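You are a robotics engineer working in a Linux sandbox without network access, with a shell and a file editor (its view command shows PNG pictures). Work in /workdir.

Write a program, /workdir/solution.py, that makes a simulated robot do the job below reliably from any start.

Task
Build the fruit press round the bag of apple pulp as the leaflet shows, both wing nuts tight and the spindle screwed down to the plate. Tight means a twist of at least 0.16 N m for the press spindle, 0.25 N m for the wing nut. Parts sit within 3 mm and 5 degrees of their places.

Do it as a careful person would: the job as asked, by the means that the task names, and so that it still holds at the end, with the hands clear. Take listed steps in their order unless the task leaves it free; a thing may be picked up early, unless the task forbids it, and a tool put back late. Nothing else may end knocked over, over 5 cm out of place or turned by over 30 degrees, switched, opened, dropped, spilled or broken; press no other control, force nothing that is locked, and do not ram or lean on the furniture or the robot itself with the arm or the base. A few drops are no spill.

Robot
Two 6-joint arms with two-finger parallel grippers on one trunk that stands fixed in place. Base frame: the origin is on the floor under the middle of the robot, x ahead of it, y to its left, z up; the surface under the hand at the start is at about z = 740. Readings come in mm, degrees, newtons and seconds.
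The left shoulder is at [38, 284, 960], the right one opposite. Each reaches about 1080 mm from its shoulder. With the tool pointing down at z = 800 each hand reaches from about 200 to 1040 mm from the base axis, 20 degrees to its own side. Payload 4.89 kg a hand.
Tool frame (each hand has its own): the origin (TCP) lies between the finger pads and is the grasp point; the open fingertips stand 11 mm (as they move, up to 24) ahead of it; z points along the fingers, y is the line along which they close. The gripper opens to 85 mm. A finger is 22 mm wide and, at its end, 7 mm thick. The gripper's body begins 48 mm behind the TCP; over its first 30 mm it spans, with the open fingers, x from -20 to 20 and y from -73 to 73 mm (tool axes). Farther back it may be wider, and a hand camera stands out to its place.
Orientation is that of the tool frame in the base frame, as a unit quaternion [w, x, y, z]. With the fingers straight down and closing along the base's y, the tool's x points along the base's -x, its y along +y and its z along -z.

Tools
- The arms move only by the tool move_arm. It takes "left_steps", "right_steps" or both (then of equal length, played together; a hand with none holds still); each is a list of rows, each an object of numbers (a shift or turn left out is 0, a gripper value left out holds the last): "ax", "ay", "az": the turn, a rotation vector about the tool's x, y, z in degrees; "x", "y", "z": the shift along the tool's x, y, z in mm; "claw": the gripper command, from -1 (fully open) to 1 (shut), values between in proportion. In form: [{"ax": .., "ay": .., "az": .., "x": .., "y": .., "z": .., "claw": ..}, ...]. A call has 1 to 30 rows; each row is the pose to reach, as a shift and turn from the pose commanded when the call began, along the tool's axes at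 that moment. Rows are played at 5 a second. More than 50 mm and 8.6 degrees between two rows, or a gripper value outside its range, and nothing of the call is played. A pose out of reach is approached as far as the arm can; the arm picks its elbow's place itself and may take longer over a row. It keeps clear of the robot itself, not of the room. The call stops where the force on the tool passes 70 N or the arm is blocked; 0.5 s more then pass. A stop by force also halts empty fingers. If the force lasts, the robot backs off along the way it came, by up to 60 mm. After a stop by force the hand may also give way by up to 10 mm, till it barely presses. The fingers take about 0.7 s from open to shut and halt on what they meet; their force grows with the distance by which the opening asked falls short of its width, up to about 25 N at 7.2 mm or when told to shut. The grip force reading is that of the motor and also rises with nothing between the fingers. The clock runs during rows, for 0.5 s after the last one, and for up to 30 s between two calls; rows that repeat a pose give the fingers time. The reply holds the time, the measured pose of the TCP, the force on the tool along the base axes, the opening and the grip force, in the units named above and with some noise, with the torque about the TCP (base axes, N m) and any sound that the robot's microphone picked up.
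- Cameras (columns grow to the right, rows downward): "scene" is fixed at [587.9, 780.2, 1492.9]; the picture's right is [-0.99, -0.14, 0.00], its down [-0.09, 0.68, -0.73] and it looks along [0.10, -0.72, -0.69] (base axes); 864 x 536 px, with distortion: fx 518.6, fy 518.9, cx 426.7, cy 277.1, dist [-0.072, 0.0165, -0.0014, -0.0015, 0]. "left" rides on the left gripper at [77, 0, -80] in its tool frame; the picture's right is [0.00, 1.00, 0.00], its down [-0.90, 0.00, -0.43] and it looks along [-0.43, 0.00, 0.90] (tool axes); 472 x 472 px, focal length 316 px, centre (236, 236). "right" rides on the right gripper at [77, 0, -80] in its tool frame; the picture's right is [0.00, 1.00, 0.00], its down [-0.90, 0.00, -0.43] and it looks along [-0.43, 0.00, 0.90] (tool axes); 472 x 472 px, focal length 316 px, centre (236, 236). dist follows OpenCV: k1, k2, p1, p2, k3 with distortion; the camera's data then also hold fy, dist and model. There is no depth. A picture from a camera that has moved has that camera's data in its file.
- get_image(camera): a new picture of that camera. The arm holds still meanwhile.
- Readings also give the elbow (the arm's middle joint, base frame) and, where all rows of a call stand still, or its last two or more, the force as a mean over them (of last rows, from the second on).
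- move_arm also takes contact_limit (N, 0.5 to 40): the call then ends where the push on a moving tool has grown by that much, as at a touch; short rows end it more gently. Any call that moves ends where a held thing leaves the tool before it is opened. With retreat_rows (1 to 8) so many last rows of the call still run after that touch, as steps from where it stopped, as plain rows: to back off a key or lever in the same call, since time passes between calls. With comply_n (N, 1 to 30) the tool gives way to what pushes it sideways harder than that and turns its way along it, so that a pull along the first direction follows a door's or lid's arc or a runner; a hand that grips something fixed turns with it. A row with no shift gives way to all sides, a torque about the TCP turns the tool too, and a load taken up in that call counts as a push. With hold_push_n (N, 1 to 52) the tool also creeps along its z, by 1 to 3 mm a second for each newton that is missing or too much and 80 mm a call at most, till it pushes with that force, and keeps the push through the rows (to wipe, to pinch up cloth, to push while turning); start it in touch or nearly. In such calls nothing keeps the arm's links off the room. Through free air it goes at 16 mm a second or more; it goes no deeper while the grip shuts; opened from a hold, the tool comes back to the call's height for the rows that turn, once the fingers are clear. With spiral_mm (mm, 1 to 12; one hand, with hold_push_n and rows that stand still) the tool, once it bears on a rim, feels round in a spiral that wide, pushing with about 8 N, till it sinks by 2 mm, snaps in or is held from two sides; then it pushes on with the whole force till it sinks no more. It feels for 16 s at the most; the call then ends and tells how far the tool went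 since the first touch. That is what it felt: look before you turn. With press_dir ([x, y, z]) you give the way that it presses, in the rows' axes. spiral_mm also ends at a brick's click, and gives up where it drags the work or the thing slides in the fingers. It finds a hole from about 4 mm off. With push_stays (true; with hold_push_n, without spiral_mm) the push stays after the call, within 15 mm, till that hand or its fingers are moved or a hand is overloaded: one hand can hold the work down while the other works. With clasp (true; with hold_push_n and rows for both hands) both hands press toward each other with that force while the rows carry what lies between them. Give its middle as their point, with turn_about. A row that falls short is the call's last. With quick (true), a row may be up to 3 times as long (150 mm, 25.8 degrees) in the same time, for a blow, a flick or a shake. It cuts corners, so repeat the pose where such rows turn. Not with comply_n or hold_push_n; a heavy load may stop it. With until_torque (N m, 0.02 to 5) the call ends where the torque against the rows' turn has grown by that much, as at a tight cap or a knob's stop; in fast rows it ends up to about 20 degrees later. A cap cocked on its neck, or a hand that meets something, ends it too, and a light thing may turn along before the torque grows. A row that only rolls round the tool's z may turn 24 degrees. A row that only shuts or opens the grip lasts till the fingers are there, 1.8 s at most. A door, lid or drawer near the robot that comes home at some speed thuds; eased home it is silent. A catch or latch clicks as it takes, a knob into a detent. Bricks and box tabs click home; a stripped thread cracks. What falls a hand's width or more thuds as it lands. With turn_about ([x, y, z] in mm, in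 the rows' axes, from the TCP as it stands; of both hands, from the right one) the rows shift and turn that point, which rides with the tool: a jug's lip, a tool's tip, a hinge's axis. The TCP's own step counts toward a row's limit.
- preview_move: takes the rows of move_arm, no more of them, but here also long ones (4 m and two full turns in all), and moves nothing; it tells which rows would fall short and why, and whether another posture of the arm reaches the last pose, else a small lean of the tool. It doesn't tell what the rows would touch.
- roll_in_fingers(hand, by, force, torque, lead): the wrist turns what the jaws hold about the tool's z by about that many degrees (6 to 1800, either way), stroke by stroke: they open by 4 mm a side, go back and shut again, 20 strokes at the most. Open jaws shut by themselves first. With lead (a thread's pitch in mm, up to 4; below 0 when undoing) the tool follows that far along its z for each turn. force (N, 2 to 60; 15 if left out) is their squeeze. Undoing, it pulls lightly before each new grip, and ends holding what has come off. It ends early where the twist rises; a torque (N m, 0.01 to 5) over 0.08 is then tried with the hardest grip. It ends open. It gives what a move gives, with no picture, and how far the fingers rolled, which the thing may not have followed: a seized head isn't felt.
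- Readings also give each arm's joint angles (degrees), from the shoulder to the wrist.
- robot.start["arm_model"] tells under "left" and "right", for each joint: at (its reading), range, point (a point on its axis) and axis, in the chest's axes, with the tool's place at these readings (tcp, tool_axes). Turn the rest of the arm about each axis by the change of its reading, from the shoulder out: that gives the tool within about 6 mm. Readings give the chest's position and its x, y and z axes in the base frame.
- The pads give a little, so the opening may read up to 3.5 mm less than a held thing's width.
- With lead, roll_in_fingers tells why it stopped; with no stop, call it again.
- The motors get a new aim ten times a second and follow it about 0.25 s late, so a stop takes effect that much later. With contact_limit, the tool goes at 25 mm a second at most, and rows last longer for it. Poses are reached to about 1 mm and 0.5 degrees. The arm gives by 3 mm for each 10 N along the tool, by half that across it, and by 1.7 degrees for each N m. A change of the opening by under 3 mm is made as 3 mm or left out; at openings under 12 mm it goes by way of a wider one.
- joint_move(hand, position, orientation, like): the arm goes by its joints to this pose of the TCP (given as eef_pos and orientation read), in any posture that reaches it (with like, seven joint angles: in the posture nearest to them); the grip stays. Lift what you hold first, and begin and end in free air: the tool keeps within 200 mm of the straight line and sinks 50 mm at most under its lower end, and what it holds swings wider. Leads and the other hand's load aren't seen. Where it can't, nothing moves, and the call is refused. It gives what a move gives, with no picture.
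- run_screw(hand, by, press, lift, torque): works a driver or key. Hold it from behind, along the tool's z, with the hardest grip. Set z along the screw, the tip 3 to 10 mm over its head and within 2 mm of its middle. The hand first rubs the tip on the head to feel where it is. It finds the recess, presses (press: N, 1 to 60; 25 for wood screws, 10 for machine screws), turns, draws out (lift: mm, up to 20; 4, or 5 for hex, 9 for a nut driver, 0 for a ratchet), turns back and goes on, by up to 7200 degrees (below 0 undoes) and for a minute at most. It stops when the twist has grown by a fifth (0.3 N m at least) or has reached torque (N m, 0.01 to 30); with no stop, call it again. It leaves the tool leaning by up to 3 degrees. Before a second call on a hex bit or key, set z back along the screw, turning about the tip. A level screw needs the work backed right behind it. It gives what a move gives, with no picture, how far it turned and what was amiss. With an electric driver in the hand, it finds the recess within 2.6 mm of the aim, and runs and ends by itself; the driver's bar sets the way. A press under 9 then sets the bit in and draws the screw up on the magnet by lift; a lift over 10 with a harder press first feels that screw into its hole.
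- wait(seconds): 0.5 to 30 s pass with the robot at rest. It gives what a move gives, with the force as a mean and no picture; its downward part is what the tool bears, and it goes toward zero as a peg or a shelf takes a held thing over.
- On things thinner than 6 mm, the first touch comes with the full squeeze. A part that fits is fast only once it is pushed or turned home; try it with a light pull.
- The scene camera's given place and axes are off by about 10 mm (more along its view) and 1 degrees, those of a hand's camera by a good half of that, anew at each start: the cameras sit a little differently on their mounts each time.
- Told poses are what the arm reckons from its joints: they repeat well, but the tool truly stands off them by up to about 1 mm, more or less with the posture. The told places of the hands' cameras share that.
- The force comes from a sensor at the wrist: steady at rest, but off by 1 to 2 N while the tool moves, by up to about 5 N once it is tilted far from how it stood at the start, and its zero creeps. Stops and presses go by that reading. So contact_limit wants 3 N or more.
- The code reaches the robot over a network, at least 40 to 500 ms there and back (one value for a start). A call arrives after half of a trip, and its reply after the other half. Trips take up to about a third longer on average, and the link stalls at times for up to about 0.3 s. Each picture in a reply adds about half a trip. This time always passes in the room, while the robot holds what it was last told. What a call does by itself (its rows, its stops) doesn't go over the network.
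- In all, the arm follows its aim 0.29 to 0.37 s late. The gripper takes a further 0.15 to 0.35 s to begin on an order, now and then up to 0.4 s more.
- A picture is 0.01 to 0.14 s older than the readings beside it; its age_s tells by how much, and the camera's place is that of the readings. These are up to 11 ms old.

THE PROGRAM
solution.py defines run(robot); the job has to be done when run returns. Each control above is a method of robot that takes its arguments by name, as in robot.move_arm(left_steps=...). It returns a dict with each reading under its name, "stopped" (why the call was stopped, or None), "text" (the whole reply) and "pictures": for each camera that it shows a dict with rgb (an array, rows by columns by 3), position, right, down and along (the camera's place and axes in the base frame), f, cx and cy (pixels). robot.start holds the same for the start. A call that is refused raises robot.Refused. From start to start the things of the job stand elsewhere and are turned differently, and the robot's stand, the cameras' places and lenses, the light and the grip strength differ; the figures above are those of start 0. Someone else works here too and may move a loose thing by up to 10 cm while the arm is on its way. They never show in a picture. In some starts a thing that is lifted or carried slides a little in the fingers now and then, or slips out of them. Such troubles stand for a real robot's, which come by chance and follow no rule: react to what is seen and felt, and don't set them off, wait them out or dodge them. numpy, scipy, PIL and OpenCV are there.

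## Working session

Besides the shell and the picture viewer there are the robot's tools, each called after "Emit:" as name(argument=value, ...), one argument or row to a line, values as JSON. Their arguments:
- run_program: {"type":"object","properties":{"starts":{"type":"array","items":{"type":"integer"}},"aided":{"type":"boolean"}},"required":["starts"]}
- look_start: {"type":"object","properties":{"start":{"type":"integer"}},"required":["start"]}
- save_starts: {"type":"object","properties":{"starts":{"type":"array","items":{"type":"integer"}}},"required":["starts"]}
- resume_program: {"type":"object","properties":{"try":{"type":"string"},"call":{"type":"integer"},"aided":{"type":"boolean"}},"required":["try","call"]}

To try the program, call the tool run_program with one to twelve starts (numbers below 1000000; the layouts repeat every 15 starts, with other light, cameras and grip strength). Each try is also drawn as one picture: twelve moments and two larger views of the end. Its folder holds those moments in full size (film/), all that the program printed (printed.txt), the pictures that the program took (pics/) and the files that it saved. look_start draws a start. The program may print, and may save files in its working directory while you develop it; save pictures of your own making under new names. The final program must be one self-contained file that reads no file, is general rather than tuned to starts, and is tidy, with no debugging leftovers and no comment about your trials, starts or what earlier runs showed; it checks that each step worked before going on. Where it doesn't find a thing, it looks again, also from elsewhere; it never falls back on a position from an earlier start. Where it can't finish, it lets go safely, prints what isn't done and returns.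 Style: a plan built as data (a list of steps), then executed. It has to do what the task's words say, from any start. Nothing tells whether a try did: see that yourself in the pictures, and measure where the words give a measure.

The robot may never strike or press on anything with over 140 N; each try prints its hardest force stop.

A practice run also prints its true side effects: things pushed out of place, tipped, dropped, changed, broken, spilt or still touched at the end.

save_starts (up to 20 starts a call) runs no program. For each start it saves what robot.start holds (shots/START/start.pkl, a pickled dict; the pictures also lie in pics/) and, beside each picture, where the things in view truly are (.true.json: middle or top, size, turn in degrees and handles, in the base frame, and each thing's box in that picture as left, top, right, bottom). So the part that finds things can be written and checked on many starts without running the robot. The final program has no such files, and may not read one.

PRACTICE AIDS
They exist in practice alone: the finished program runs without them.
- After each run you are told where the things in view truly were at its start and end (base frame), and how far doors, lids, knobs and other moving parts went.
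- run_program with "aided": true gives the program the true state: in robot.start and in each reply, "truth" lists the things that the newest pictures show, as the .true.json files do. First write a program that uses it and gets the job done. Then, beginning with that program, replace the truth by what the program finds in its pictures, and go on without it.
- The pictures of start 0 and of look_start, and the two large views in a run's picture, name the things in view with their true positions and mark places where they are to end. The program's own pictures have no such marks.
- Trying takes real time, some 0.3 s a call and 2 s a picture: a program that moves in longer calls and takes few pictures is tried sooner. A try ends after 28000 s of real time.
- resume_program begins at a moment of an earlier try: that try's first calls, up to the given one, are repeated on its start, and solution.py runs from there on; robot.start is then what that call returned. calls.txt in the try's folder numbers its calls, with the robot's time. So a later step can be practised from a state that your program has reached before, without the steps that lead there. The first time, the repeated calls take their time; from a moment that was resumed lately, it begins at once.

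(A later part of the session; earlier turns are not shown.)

```bash
cd /workdir; ls; ls dev; wc -l dev/p*.py
```

```text
dev
pics
runs
shots
solution.py
start0
e1.py
e10.py
e11.py
e12.py
e2.py
e3.py
e4.py
e5.py
e6.py
e7.py
e8.py
e9.py
fing.py
fit0.py
geo.py
lay.py
lib.py
lib0.py
meas.py
mont.py
mounts.pkl
p1_base.py
p2_edges.py
p3_parts.py
p4_see.py
sv.py
t_find.py
t_maps.py
x_arm.py
x_vis.py
  154 dev/p1_base.py
  199 dev/p2_edges.py
  109 dev/p3_parts.py
  211 dev/p4_see.py
  673 total
```

```bash
cd /workdir/dev; cat p1_base.py p2_edges.py
```

```text
"""Builds the fruit press: pan, bag, eight staves, hoop, plate, beam, two wing nuts, spindle.

Units are mm, degrees, N and N m; poses are 4 x 4 matrices in the robot's base frame.
"""
import functools
import itertools
from dataclasses import dataclass, field

import cv2
import numpy as np
from scipy import ndimage
from scipy.spatial import ConvexHull
from scipy.spatial.transform import Rotation

TABLE = 740.0
HANDS = ("left", "right")
X, Y, Z = np.eye(3)


class Trouble(Exception):
    """A step did not go as planned."""


# ---------------------------------------------------------------- geometry

def turn(vector):
    """The pose that turns by a rotation vector in degrees."""
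    pose = np.eye(4)
    angle = float(np.linalg.norm(vector))
    if angle > 1e-9:
        pose[:3, :3] = cv2.Rodrigues(np.radians(np.asarray(vector, float)))[0]
    return pose


def shift(x=0.0, y=0.0, z=0.0):
    pose = np.eye(4)
    pose[:3, 3] = x, y, z
    return pose


def stand(x, y, z, yaw=0.0):
    """An upright pose."""
    return shift(x, y, z) @ turn(Z * yaw)


def inverse(pose):
    back = np.eye(4)
    back[:3, :3] = pose[:3, :3].T
    back[:3, 3] = -pose[:3, :3].T @ pose[:3, 3]
    return back


def carry(pose, points):
    return np.asarray(points, float) @ pose[:3, :3].T + pose[:3, 3]


def rotvec(pose):
    return np.degrees(Rotation.from_matrix(pose[:3, :3]).as_rotvec())


def heading(degrees):
    angle = np.radians(degrees)
    return np.stack([np.cos(angle), np.sin(angle), 0 * angle], -1)


def yaw_of(pose):
    return float(np.degrees(np.arctan2(pose[1, 0], pose[0, 0])))


def lean_of(pose):
    return float(np.degrees(np.arccos(np.clip(pose[2, 2], -1, 1))))


def wrap(angle, period=360.0):
    return (angle + period / 2) % period - period / 2


def norm(vectors):
    return np.linalg.norm(vectors, axis=-1)


def unit(vectors):
    return vectors / np.maximum(norm(vectors), 1e-9)[..., None]


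def gap(a, b):
    """Distance and angle between two poses."""
    cosine = (np.trace(a[:3, :3].T @ b[:3, :3]) - 1) / 2
    return float(norm(a[:3, 3] - b[:3, 3])), float(np.degrees(np.arccos(np.clip(cosine, -1, 1))))


def between(a, b, step, angle_step=7.0):
    """Poses on the straight way from a to b, without a."""
    distance, angle = gap(a, b)
    count = max(1, int(np.ceil(max(distance / step, angle / angle_step))))
    swing = rotvec(inverse(a) @ b)
    return [shift(*(b[:3, 3] - a[:3, 3]) * k / count) @ a @ turn(swing * k / count) for k in range(1, count + 1)]


def pointing(yaw=0.0, tilt=0.0, roll=0.0):
    """The tool pointing down, its camera behind the heading `yaw`; `tilt` swings the fingers ahead."""
    return turn(Z * yaw) @ turn(-Y * tilt) @ turn(X * roll) @ np.diag([-1.0, 1.0, -1.0, 1.0])


# ---------------------------------------------------------------- kinematics

ARM_FOOT = np.array([60.0, 420.0, 960.0])
UPPER_ARM, FOREARM, WRIST_SIDE, WRIST_AHEAD, TOOL_LENGTH = 425.0, 392.0, 134.0, 100.0, 242.0
MAX_STRETCH = 809.0
MAX_ROLL = 168.0
MIRROR = {"left": np.eye(4), "right": np.diag([1.0, -1.0, 1.0, 1.0])}


def solve_arm(hand, pose):
    """Joint angles for a tool pose, and the stretch from shoulder to wrist that it takes."""
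    pose = MIRROR[hand] @ pose @ MIRROR[hand]
    (xx, _, zx, px), (xy, _, zy, py), (xz, _, zz, pz) = pose[:3].tolist()
    wx, wy, wz = px - TOOL_LENGTH * zx - ARM_FOOT[0], py - TOOL_LENGTH * zy - ARM_FOOT[1], pz - TOOL_LENGTH * zz - ARM_FOOT[2]
    swing = np.arctan2(wy, wx) + np.arcsin(min(1.0, WRIST_SIDE / np.hypot(wx, wy)))
    c, s = np.cos(swing), np.sin(swing)
    z_out, z_side, x_out, x_side = zx * c + zy * s, zy * c - zx * s, xx * c + xy * s, xy * c - xx * s
    pitch = np.arctan2(-z_out, -zz)
    a_out, a_up = np.cos(pitch), -np.sin(pitch)
    out, up = wx * c + wy * s - WRIST_AHEAD * a_out, wz - WRIST_AHEAD * a_up
    stretch = np.hypot(out, up)
    elbow = np.arccos(max(-1.0, min(1.0, (stretch ** 2 - UPPER_ARM ** 2 - FOREARM ** 2) / (2 * UPPER_ARM * FOREARM))))
    shoulder = np.arctan2(out, up) - np.arctan2(FOREARM * np.sin(elbow), UPPER_ARM + FOREARM * np.cos(elbow))
    across = -a_up * z_side * x_out + (a_up * z_out - a_out * zz) * x_side + a_out * z_side * xz
    roll = np.arctan2(-across, -(x_out * a_out + xz * a_up))
    return np.degrees([-swing, shoulder, elbow, shoulder + elbow - pitch, np.arccos(max(-1.0, min(1.0, -z_side))), roll]), stretch


def joints_for(hand, pose):
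    """Joint angles for a tool pose, or None where it is out of reach."""
    joints, stretch = solve_arm(hand, pose)
    fine = 260 < stretch <= MAX_STRETCH and abs(joints[5]) <= MAX_ROLL and 25 < joints[4] < 155 and joints[3] < 260
    return joints if fine else None


def arm_shape(hand, joints):
    """The tool pose for these joint angles, and the arm's corners from the shoulder to the wrist."""
    swing, shoulder, elbow, wrist, side, roll = np.radians(joints)
    out, left = np.array([np.cos(swing), -np.sin(swing), 0]), np.array([np.sin(swing), np.cos(swing), 0])
    bend = ARM_FOOT + UPPER_ARM * (np.sin(shoulder) * out + np.cos(shoulder) * Z) - 7 * left
    first = bend + FOREARM * (np.sin(shoulder + elbow) * out + np.cos(shoulder + elbow) * Z)
    second = first - (WRIST_SIDE - 7) * left
    pitch = shoulder + elbow - wrist
    ahead, down = np.cos(pitch) * out - np.sin(pitch) * Z, -np.sin(pitch) * out - np.cos(pitch) * Z
    third = second + WRIST_AHEAD * ahead
    z = np.sin(side) * down - np.cos(side) * left
    x = -np.cos(roll) * ahead - np.sin(roll) * (np.sin(side) * left + np.cos(side) * down)
    pose = np.eye(4)
    pose[:3] = np.stack([x, np.cross(z, x), z, third + TOOL_LENGTH * z], 1)
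    return MIRROR[hand] @ pose @ MIRROR[hand], carry(MIRROR[hand], [bend, first, second, third])


# ---------------------------------------------------------------- pictures and edge fitting

CAMERA_MOUNT = shift(77, 0, -80) @ turn(-Y * 25.5) @ turn(Z * 90)


def sample(image, uv):
    """Bilinear values of an image at pixel positions (the first pixel's middle is 0.5, 0.5)."""
    uv = np.clip(np.nan_to_num(np.asarray(uv, np.float32)), -50, 4000) - 0.5
    flat = uv.reshape(-1, 2)
    rows = -(-len(flat) // 512)
    grid = np.zeros((max(rows, 1) * 512, 2), np.float32)
    grid[:len(flat)] = flat
    values = cv2.remap(image, grid.reshape(-1, 512, 2), None, cv2.INTER_LINEAR, borderMode=cv2.BORDER_REPLICATE)
    return values.reshape(-1, *image.shape[2:])[:len(flat)].reshape(uv.shape[:-1] + image.shape[2:])


class Picture:
    """One hand camera picture with the camera's pose."""

    def __init__(self, rgb, pose, focal, centre, tint=None):
        self.rgb = np.asarray(rgb, np.float32)
        self.grey = self.rgb.mean(2)
        self.pose, self.focal, self.centre, self.tint = pose, focal, np.asarray(centre, float), tint
        self.clear = np.ones(self.grey.shape, np.float32)

    @property
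    def eye(self):
        return self.pose[:3, 3]

    def project(self, points):
        local = (np.asarray(points, float) - self.eye) @ self.pose[:3, :3]
        return self.centre + self.focal * local[..., :2] / np.maximum(local[..., 2:], 1e-3)

    def rays(self, uv):
        flat = (np.asarray(uv, float) - self.centre) / self.focal
        return unit(np.concatenate([flat, np.ones_like(flat[..., :1])], -1) @ self.pose[:3, :3].T)

    def on_level(self, uv, height):
        rays = self.rays(uv)
        return self.eye + rays * (height - self.eye[2]) / np.minimum(rays[..., 2:], -1e-3)

    def shows(self, uv):
        """Which pixel positions lie in the picture and off the gripper."""
        inside = ((uv > 3) & (uv < np.array(self.grey.shape[::-1]) - 3)).all(-1)
        return inside & (sample(self.clear, uv) > 0.5)


ANY, BRIGHT, DARK, WARM, RIDGE = range(5)


class Edges:
    """Sample points on a model's edges: place, direction, the way out, and what the inner side looks like."""

    def __init__(self):
        self.points, self.along, self.out = np.zeros((3, 0, 3))
        self.kind = np.zeros(0, int)

    def add(self, points, along, out, kind, keep=True):
        points = np.atleast_2d(points)
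        keep = np.broadcast_to(keep, len(points))
        self.points = np.vstack([self.points, points[keep]])
        self.along = np.vstack([self.along, np.broadcast_to(along, points.shape)[keep]])
        self.out = np.vstack([self.out, np.broadcast_to(out, points.shape)[keep]])
        self.kind = np.r_[self.kind, np.broadcast_to(kind, len(points))[keep]]

    def line(self, a, b, count, out, kind):
        self.add(np.linspace(a, b, count), unit(np.subtract(b, a, dtype=float)), out, kind)

    def ring(self, centre, radius, count, kind, keep=None):
        """A level circle; `keep` picks points from their places and outward directions."""
        out = heading(np.arange(count) * 360.0 / count)
        points = np.asarray(centre, float) + radius * out
        self.add(points, np.cross(Z, out), out, kind, True if keep is None else keep(points, out))


def match_edges(picture, edges, pose, reach):
    """For each model point the nearest fitting picture edge: its pixel, the normal, and whether one was found."""
    points = carry(pose, edges.points)
    uv = picture.project(points)
    along = unit(picture.project(points + 0.1 * edges.along @ pose[:3, :3].T) - uv)
    normal = np.stack([-along[:, 1], along[:, 0]], 1)
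    outward = ((picture.project(points + 0.1 * edges.out @ pose[:3, :3].T) - uv) * normal).sum(1)
    normal *= np.where(outward < 0, -1, 1)[:, None]
    steps = np.arange(-reach - 3.5, reach + 3.51, 0.25)
    across = uv[:, None] + normal[:, None] * steps[:, None]
    profile = np.mean([sample(picture.rgb, across + along[:, None] * k) for k in (-1, 0, 1)], 0)
    slope = ndimage.gaussian_filter1d(profile, 3, axis=1, order=1) * 4
    crest = ndimage.gaussian_filter1d(profile[..., :2].mean(2), 4, axis=1, order=2) * -16
    answers = [norm(slope) / np.sqrt(3), -slope.mean(2), slope.mean(2), slope[..., 1] - slope[..., 0], crest]
    answer = np.choose(edges.kind[:, None], answers)
    peak = np.zeros(answer.shape, bool)
    peak[:, 1:-1] = (answer[:, 1:-1] >= answer[:, :-2]) & (answer[:, 1:-1] > answer[:, 2:]) & (answer[:, 1:-1] > 2.5)
    merit = np.where(peak & (abs(steps) <= reach), np.sqrt(abs(answer)) * np.exp(-0.5 * (steps / reach) ** 2), 0)
    best, row = np.clip(merit.argmax(1), 1, len(steps) - 2), np.arange(len(uv))
    before, at, after = answer[row, best - 1], answer[row, best], answer[row, best + 1]
    offset = steps[best] + 0.25 * np.clip(0.5 * (before - after) / np.minimum(before - 2 * at + after, -1e-6), -1, 1)
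    shown = picture.shows(uv) & picture.shows(uv + 2 * normal) & picture.shows(uv - 2 * normal)
    return uv + normal * offset[:, None], normal, shown & (merit.max(1) > 0), shown


LEVEL = (5.0, 5.0, 0.0, 0.0, 0.0, 10.0)
LEVEL_ROUND = (5.0, 5.0, 0.0, 0.0, 0.0, 0.0)


def nudge(pose, change):
    return pose @ shift(*change[:3]) @ turn(change[3:])


def fit_edges(pictures, model, pose, freedom=LEVEL, reaches=(4, 3, 2, 1.5)):
    """Move a model till its edges lie on the pictures' edges.

    `model` gives the edges for an eye in the model's frame; `freedom` is how far each of the six
    coordinates may be expected to be off. Returns the pose and the share of the edges that was found.
    """
    freedom = np.array(freedom, float)
    free = np.flatnonzero(freedom)
    change = np.zeros(6)
    share = 0.0
    for reach in reaches:
        here = nudge(pose, change)
        found, shown = [], 0
        for picture in pictures:
            edges = model(carry(inverse(here), picture.eye))
            if len(edges.points):
                uv, normal, hit, seen = match_edges(picture, edges, here, reach)
                found.append((picture, edges.points[hit], uv[hit], normal[hit]))
                shown += seen.sum()
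        if sum(len(entry[1]) for entry in found) < 8:
            return here, 0.0

        def misses(values):
            moved = nudge(pose, values)
            return np.concatenate([((p.project(carry(moved, points)) - uv) * normal).sum(1) for p, points, uv, normal in found])

        for _ in range(4):
            miss = misses(change)
            slopes = np.stack([(misses(change + 0.01 * np.eye(6)[k]) - miss) / 0.01 for k in free], 1)
            weight = 1 / (1 + (miss / (0.25 * reach)) ** 2)
            stiffness = slopes.T @ (slopes * weight[:, None]) + np.diag(1 / freedom[free] ** 2)
            change[free] -= np.linalg.solve(stiffness, slopes.T @ (miss * weight) + change[free] / freedom[free] ** 2)
        share = float((abs(misses(change)) < 0.8).sum() / max(shown, 1))
    return nudge(pose, change), share


def pad_edges(_eye):
    """The edges of the two open finger pads in the tool frame."""
    edges = Edges()
    for side in (-1, 1):
        face = side * 42.6
        edges.line([-11, face, -24.2], [-11, face, 4], 24, -side * Y, DARK)
        edges.line([-5, face, 11], [7, face, 11], 8, Z, DARK)
        edges.line([11, face + side * 1.37, -24.2], [11, face + side * 1.37, 6], 20, side * Y, DARK)
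        edges.line([11, face + side * 6.52, -24.2], [11, face + side * 6.52, -8], 12, -side * Y, DARK)
        edges.line([-11, face + side * 0.4, -26.24], [-11, face + side * 1.2, -26.24], 2, -Z, DARK)
    return edges


def find_mount(shots):
    """The camera's true pose on the tool, from where the open pads stand in its pictures."""
    picture = Picture(np.median([shot["rgb"] for shot in shots], 0), CAMERA_MOUNT, shots[0]["f"], (shots[0]["cx"], shots[0]["cy"]))
    span = 36
    grey = np.pad(cv2.GaussianBlur(np.minimum(picture.grey, 110), (0, 0), 1.2), 2 * span, mode="edge")
    edges = pad_edges(None)
    guesses = []
    for depth, roll in itertools.product(range(-16, 17, 2), (-1.2, 0, 1.2)):
        picture.pose = nudge(CAMERA_MOUNT, [0, 0, depth, 0, 0, roll])
        uv = picture.project(edges.points)
        out = unit(picture.project(edges.points + 0.1 * edges.out) - uv)
        score = 0
        for sign in (1, -1):
            for u, v in np.round(uv + 2.5 * sign * out + span).astype(int):
                score = score + sign * grey[v:v + 2 * span + 1, u:u + 2 * span + 1]
        down, right = np.array(np.unravel_index(score.argmax(), score.shape)) - span
        guesses.append((score.max(), [-0.32 * right, -0.32 * down, depth, 0, 0, roll]))
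    picture.pose = nudge(CAMERA_MOUNT, max(guesses)[1])
    tool, share = fit_edges([picture], pad_edges, np.eye(4), (8, 8, 8, 3, 3, 3), (5, 4, 3, 2, 1.5, 1.2))
    return inverse(tool) @ picture.pose, share


SOCKET_RADIUS, SOCKET_TOP, PAN_FLOOR, PAN_RADIUS = 53.0, 65.1, 50.0, 85.3


def socket_pose(pan, number):
    """Where a stave's foot stands in this socket: x along its width, y across it."""
    return pan @ turn(Z * (22.5 + 45 * number)) @ shift(SOCKET_RADIUS, 0, PAN_FLOOR) @ turn(Z * 90)


def pan_edges(eye):
    edges = Edges()
    for number in range(8):
        mouth = socket_pose(np.eye(4), number) @ shift(z=SOCKET_TOP - PAN_FLOOR)
        for side in (-1, 1):
            edges.line(*carry(mouth, [[-12.5, side * 6.5, 0], [12.5, side * 6.5, 0]]), 6, mouth[:3, 1], RIDGE)
            edges.line(*carry(mouth, [[side * 16.6, -2.3, 0], [side * 16.6, 2.3, 0]]), 2, mouth[:3, 0], RIDGE)
    edges.ring([0, 0, 61.5], PAN_RADIUS, 72, WARM,
               lambda points, out: (((points - eye) * out).sum(1) > 0) & (abs(out[:, 1]) > 0.24) & (out[:, 1] > -0.97))
    return edges
```

```bash
cd /workdir/dev; cat p3_parts.py p4_see.py
```

```text
# ---------------------------------------------------------------- shapes of the parts

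class Solid:
    """A convex body given by its corners, with an optional bore along the z axis."""

    def __init__(self, corners, bore=0.0, step=3.0):
        self.corners, self.bore = np.asarray(corners, float), bore
        hull = ConvexHull(self.corners)
        self.planes = np.unique(hull.equations.round(5), axis=0)
        self.triangles = self.corners[hull.simplices]
        points, along, faces = [], [], []
        for face, (triangle, neighbours) in enumerate(zip(hull.simplices, hull.neighbors)):
            for k, other in enumerate(neighbours):
                a, b = self.corners[np.delete(triangle, k)]
                if other > face and hull.equations[face, :3] @ hull.equations[other, :3] < 0.9999:
                    count = max(1, round(norm(b - a) / step))
                    points += [a + (b - a) * (i + 0.5) / count for i in range(count)]
                    along += [unit(b - a)] * count
                    faces += [hull.equations[[face, other], :3]] * count
        self.points, self.along, self.faces = np.array(points), np.array(along), np.array(faces)

    def outline(self, eye, edges):
        """Add the rim of the body and its sharp edges as seen from the eye."""
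        facing = (self.faces * (eye - self.points)[:, None]).sum(2) > 0
        sharp = self.faces.prod(1).sum(1) < 0.5
        edges.add(self.points, self.along, self.faces.sum(1), ANY, (facing.sum(1) == 1) | (facing.all(1) & sharp))
        if self.bore:
            edges.ring([0, 0, self.corners[:, 2].max()], self.bore, int(8 + self.bore), ANY)

    def hides(self, eye, points, slack=0.4):
        """Which of the points lie in or behind the body."""
        start = points @ self.planes[:, :3].T + self.planes[:, 3] + slack
        rate = (eye - points) @ self.planes[:, :3].T
        crossing = -start / np.where(abs(rate) < 1e-9, 1e-9, rate)
        enter, leave = np.where(rate < 0, crossing, 0).max(1).clip(0), np.where(rate >= 0, crossing, 1).min(1).clip(None, 1)
        hidden = enter < leave
        if self.bore:
            radii = [norm((points + (eye - points) * part[:, None])[:, :2]) for part in (enter, leave)]
            hidden &= np.maximum(*radii) > self.bore + slack
        return hidden

    def holds(self, points, slack=0.0):
        inside = (points @ self.planes[:, :3].T + self.planes[:, 3]).max(-1) <= slack
        return inside & (norm(points[..., :2]) >= self.bore - slack)

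    def skin(self, step):
        """Points all over the surface, about a step apart."""
        points = []
        for a, b, c in self.triangles:
            count = int(max(norm(b - a), norm(c - a), norm(c - b)) / step * 1.5) + 1
            i, j = np.triu_indices(count + 1)
            points.append(a + np.outer(i, b - a) / count + np.outer(j - i, c - a) / count)
        points = np.vstack(points)
        points = points[norm(points[:, :2]) >= self.bore]
        return points[np.unique(np.round(points / step * 1.4), axis=0, return_index=True)[1]]


def box(xs, ys, zs):
    return Solid(list(itertools.product(xs, ys, zs)))


def lathe(profile, pose=np.eye(4), oval=1.0, bore=0.0):
    """A body of revolution from (radius, height) pairs."""
    sides = 48 if profile[0][0] > 12 else 24
    rings = [heading(np.arange(sides) * 360 / sides) * [radius, radius * oval, 0] + height * Z for radius, height in profile]
    return Solid(carry(pose, np.vstack(rings)), bore)


def wing(side):
    return Solid([(side * x, y, z) for x, z in ((7, 2), (13, 4), (19.5, 12), (19.5, 20), (15, 20), (7, 11)) for y in (-2, 2)])


POST, STUD_TOP = 100.5, 189.0
SHAPES = {
    "pan": [lathe([(PAN_RADIUS - 4, 44), (PAN_RADIUS, 61.5)], bore=PAN_RADIUS - 4), lathe([(PAN_RADIUS - 4, 44), (PAN_RADIUS - 4, PAN_FLOOR)]),
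            box((-114, -82), (-13, 13), (40, 50)), box((82, 114), (-13, 13), (40, 50)), box((-12, 12), (-106, -80), (44, 58))]
    + [lathe([(7, 50), (7, 165)], shift(side * POST)) for side in (-1, 1)]
    + [lathe([(4, 165), (4, STUD_TOP)], shift(side * POST)) for side in (-1, 1)],
    "bag": [lathe([(31, 0), (36, 7), (37, 16), (37, 46), (35, 57), (28, 66)], oval=0.77)],
    "stave": [box((-15, 15), (-5, 5), (0, 92))],
    "hoop": [lathe([(64.5, 0), (61.5, 16)], bore=45.5)],
    "plate": [lathe([(41, 0), (41, 13)]), lathe([(15, 13), (15, 41.5), (13.5, 43)])],
    "beam": [box((-115, 115), (-12, 12), (0, 15)), lathe([(18, 0), (18, 22)], bore=6.25)],
    "nut": [lathe([(9, 0), (7.75, 12)], bore=4), wing(-1), wing(1)],
    "spindle": [lathe([(6, 0), (6, 74)]), lathe([(6, 73), (10, 78), (10, 96), (9, 97)]), lathe([(6, -44), (6, 44)], shift(z=88) @ turn(Y * 90))],
}


def finger_tip(opening):
    """How far the fingertips stand ahead of the TCP."""
    return float(np.interp(opening, [0, 30, 60, 85], [24, 23.6, 18.8, 11]))


@functools.lru_cache(maxsize=None)
def finger_solids(opening):
    tip, face = finger_tip(opening), opening / 2
    solids = []
    for side in (-1, 1):
        layers = [[(8, face, face + 7, tip), (11, face, face + 10, tip - 5), (11, face, face + 14, tip - 12), (11, face, face + 16, tip - 38)],
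                  [(14, face + 6, face + 22, tip - 37), (20, face + 3, face + 33, tip - 46), (20, 8, 56 + 0.22 * opening, -58), (20, 8, 56 + 0.22 * opening, -90)]]
        for layer in layers:
            solids.append(Solid([(sign * x, side * y, z) for x, *ys, z in layer for y in ys for sign in (-1, 1)], step=99))
    return solids


HAND_SOLIDS = [box((-20, 20), (-40, 40), (-100, -48)), lathe([(42, -230), (42, -88)]),
               box((68, 102), (-17, 17), (-117, -79)), box((30, 90), (-12, 12), (-135, -100)), box((-55, -30), (-20, 20), (-119, -82))]


# ---------------------------------------------------------------- finding the parts

@dataclass(eq=False)
class Part:
    kind: str
    pose: np.ndarray


def marks_of(kind, eye):
    """The edges of a part that a camera at the eye can expect to see, in the part's frame."""
    edges = pan_edges(eye) if kind == "pan" else Edges()
    for solid in SHAPES[kind][-2:] if kind == "pan" else SHAPES[kind]:
        solid.outline(eye, edges)
    if kind == "beam":
        for side in (-1, 1):
            edges.ring([side * POST, 0, 15], 4.75, 10, ANY)
    return edges


def model_of(part, others=()):
    """The part's edges, less those that it or the others hide."""
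    near = [other for other in others if other is not part and norm(other.pose[:3, 3] - part.pose[:3, 3]) < 230]

    def model(eye):
        edges = marks_of(part.kind, eye)
        hidden = np.zeros(len(edges.points), bool)
        for solid in SHAPES[part.kind]:
            hidden |= solid.hides(eye, edges.points, 1.5 if part.kind == "pan" else 0.4)
        for other in near:
            into = inverse(other.pose) @ part.pose
            for solid in SHAPES[other.kind]:
                hidden |= solid.hides(carry(into, eye), carry(into, edges.points), -0.5)
        seen = Edges()
        seen.add(edges.points, edges.along, edges.out, edges.kind, ~hidden)
        return seen
    return model


def mask_gripper(picture, mount, opening):
    """Mark the pixels that the fingers cover."""
    onboard = Picture(picture.rgb, mount, picture.focal, picture.centre)
    for solid in finger_solids(round(opening)):
        cv2.fillConvexPoly(picture.clear, cv2.convexHull(onboard.project(solid.corners).clip(-3000, 3000).astype(np.int32)), 0)
    picture.clear[-32:] = 0


def table_tint(pictures):
    """The table's red and blue against its green in one camera, as logarithms."""
    pixels = np.log(np.vstack([picture.rgb[:300:4, ::4].reshape(-1, 3) for picture in pictures]) + 4)
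    tints = pixels[:, [0, 2]] - pixels[:, 1:2]
    return np.median(tints[(tints < -0.08).all(1)], 0)


def colour_maps(picture):
    """For each colour, where the picture shows it."""
    pixels = np.log(cv2.GaussianBlur(picture.rgb, (0, 0), 0.6) + 4)
    red, blue = np.moveaxis(pixels[..., [0, 2]] - pixels[..., 1:2] - picture.tint, 2, 0)
    green = (red < 0.12) & (abs(blue) < 0.12)
    light = pixels.mean(2) - np.median(pixels[..., 1][green] if green.sum() > 500 else pixels[..., 1])
    return {"green": green, "white": (red > 0.1) & (red < 0.34) & (blue > 0.08) & (light > -0.25),
            "wood": (red > 0.18) & (red < 0.56) & (blue < 0.04) & (blue > -0.4) & (light > -0.6) & ((blue < -0.1) | (light > -0.3)),
            "orange": (red > 0.6) | ((red > 0.45) & (blue > -0.06) & (light > -0.3)),
            "brown": (red > 0.28) & (red < 0.65) & (blue > -0.1) & (light < -0.3)}


CELL, CORNER, CELLS = 1.5, np.array([540.0, -750.0]), (440, 1120)
FLAT = turn(X * 90) @ shift(z=-46)
ON_EDGE = turn(Y * 90) @ shift(z=-46)


@dataclass
class Look:
    """How a kind of part may lie, and the colours of level cuts through it there."""
    kind: str
    rest: np.ndarray
    period: float
    cuts: tuple
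    freedom: tuple = LEVEL


LOOKS = [Look("pan", np.eye(4), 360, ((48, "orange"),)),
         Look("hoop", np.eye(4), 0, ((15.5, "white"),), LEVEL_ROUND),
         Look("plate", np.eye(4), 0, ((12.5, "wood"), (42.5, "white")), LEVEL_ROUND),
         Look("bag", shift(z=3), 180, ((60, "wood"),), (5, 5, 3, 0, 0, 10)),
         Look("beam", np.eye(4), 180, ((14.5, "orange"),)),
         Look("spindle", shift(z=6), 180, ((94, "brown"), (102.5, "white"))),
         Look("stave", np.eye(4), 180, ((91.5, "wood"), (75, "wood")), (5, 5, 5, 0, 0, 10)),
         Look("stave", shift(z=5) @ FLAT, 180, ((9.5, "wood"),), (5, 5, 5, 5, 10, 20)),
         Look("nut", np.eye(4), 180, ((11.5, "white"), (19.5, "white")))]
COUNTS = {"stave": 8, "nut": 2}


class Survey:
    """What a set of pictures from above says about level cuts through the work table."""

    def __init__(self, pictures):
        self.pictures = pictures
        self.colours = [colour_maps(picture) for picture in pictures]
        pixels = np.stack(np.meshgrid(*[np.arange(n) + 0.5 for n in pictures[0].grey.shape[::-1]]), -1)
        self.weights = [np.float32(np.clip((-picture.rays(pixels)[..., 2] - 0.55) / 0.25, 0, 1) * picture.clear) for picture in pictures]
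        self.green = self.cut(0, "green")
        count, labels, stats, _ = cv2.connectedComponentsWithStats(cv2.erode(np.uint8(self.green > 0.6), np.ones((3, 3))))
        self.table = np.zeros(CELLS, np.uint8)
        cv2.fillConvexPoly(self.table, cv2.convexHull(cv2.findNonZero(np.uint8(labels == 1 + stats[1:, 4].argmax()))), 1)

    def cut(self, height, colour):
        """For each cell at this height over the table, the share of the pictures that show the colour there."""
        total = np.zeros((*CELLS, 2), np.float32)
        for picture, colours, weight in zip(self.pictures, self.colours, self.weights):
            frame = np.stack([Y * CELL, X * CELL, np.r_[CORNER, TABLE + height] - picture.eye], 1)
            lens = np.array([[picture.focal, 0, picture.centre[0] - 0.5], [0, picture.focal, picture.centre[1] - 0.5], Z])
            total += cv2.warpPerspective(np.dstack([colours[colour] * weight, weight]), lens @ picture.pose[:3, :3].T @ frame,
                                         CELLS[::-1], flags=cv2.INTER_LINEAR | cv2.WARP_INVERSE_MAP)
        return total[..., 0] / np.maximum(total[..., 1], 0.6)

    def guesses(self, look, count):
        """Poses at which the cuts agree best with the look, each with its score."""
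        solids = SHAPES[look.kind]
        radius = max(norm(carry(look.rest, solid.corners)[:, :2]).max() for solid in solids)
        span = np.arange(-int(radius / CELL) - 7, int(radius / CELL) + 8) * CELL
        best, best_yaw = np.zeros((2, *CELLS), np.float32)
        stencils = []
        for height, colour in look.cuts:
            cells = carry(inverse(look.rest), np.stack(np.meshgrid(span, span, [height], indexing="ij"), -1)[:, :, 0])
            inside = np.float32(np.any([solid.holds(cells, 0.3) for solid in solids], 0))
            around = cv2.dilate(inside, disc(5)) - cv2.dilate(inside, disc(1))
            stencils.append((self.cut(height, colour), inside / inside.sum() - around / around.sum()))
        for yaw in np.arange(0, look.period or 1, min(15, 260 / radius)):
            spin = cv2.getRotationMatrix2D((len(span) // 2,) * 2, yaw, 1)
            score = np.mean([cv2.filter2D(cut, -1, cv2.warpAffine(stencil, spin, stencil.shape)) for cut, stencil in stencils], 0)
            best_yaw[score > best] = yaw
            best = np.maximum(best, score)
        best *= self.table
        rows, columns = np.nonzero((best == cv2.dilate(best, disc(6))) & (best > 0.15))
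        peaks = sorted(zip(best[rows, columns], rows, columns), reverse=True)[:count]
        return [(score, stand(*(CORNER + CELL * np.array([i, j])), TABLE, best_yaw[i, j]) @ look.rest) for score, i, j in peaks]

    def views_of(self, pose, count=6):
        """The pictures that show a place from nearest."""
        place = pose[:3, 3]
        showing = [picture for picture in self.pictures if picture.shows(picture.project(place))]
        return sorted(showing, key=lambda picture: norm(picture.eye - place))[:count]

    def find(self, kind, count, known):
        """Up to `count` parts of this kind that are not among the known ones."""
        found = []
        for look in (look for look in LOOKS if look.kind == kind):
            for score, guess in self.guesses(look, COUNTS.get(kind, 1) + 4):
                part = Part(kind, guess)
                if score > 0.2 and not any(overlap(part, other) > 0.5 for other in known):
                    views = self.views_of(guess)
                    part.pose, _ = fit_edges(views, model_of(part, known), guess, look.freedom, (6, 4, 3))
                    part.pose, share = fit_edges(views, model_of(part, known), part.pose, look.freedom, (3, 2, 1.5))
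                    if share > 0.4 and score * share > 0.16:
                        found.append((share + 0.5 * score, part))
        parts = []
        for _, part in sorted(found, key=lambda entry: -entry[0]):
            if len(parts) < count and not any(overlap(part, other) > 0.15 for other in parts + known):
                parts.append(part)
        return parts

    def clutter(self, parts):
        """Heights over the table of what is neither bare table nor one of the parts."""
        unknown = np.uint8(self.green < 0.15) & self.table
        unknown[cv2.dilate(np.uint8(height_map(parts) > 0), disc(3)) > 0] = 0
        unknown = cv2.morphologyEx(unknown, cv2.MORPH_OPEN, disc(2))
        heights = np.float32(unknown) * 23
        for part in parts:
            if part.kind in ("bag", "spindle") and part.pose[2, 3] < TABLE + 15:
                heights[cell_distances(part.pose) < 60] *= 41 / 23 if part.kind == "spindle" else 1
        tall = cv2.morphologyEx(np.uint8(self.cut(130, "green") < 0.05), cv2.MORPH_OPEN, disc(8)) & unknown
        return np.where(tall, 200, heights).astype(np.float32)


def disc(radius):
    return cv2.getStructuringElement(cv2.MORPH_ELLIPSE, (2 * radius + 1,) * 2)


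@functools.lru_cache(maxsize=None)
def skin_of(kind, step):
    return np.vstack([solid.skin(step) for solid in SHAPES[kind]])


def overlap(part, other):
    """The share of a part's surface that lies inside another part."""
    if norm(part.pose[:3, 3] - other.pose[:3, 3]) > 250:
        return 0.0
    points = carry(inverse(other.pose) @ part.pose, skin_of(part.kind, 6))
    return float(np.any([solid.holds(points, 1.0) for solid in SHAPES[other.kind]], 0).mean())


def cells_of(points):
    """Row and column of the map cells under these points."""
    index = np.round((points[..., :2] - CORNER) / CELL).astype(int)
    return index[..., 0].clip(0, CELLS[0] - 1), index[..., 1].clip(0, CELLS[1] - 1)


def cell_distances(pose):
    x, y = (CORNER[k] + CELL * np.arange(CELLS[k]) - pose[k, 3] for k in (0, 1))
    return np.hypot(x[:, None], y)


def height_map(parts):
    """The height of the parts over each cell of the table."""
    heights = np.zeros(CELLS, np.float32)
    for part in parts:
        points = carry(part.pose, skin_of(part.kind, 2))
        np.maximum.at(heights, cells_of(points), points[:, 2] - TABLE)
    return cv2.morphologyEx(heights, cv2.MORPH_CLOSE, np.ones((2, 2)))
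```

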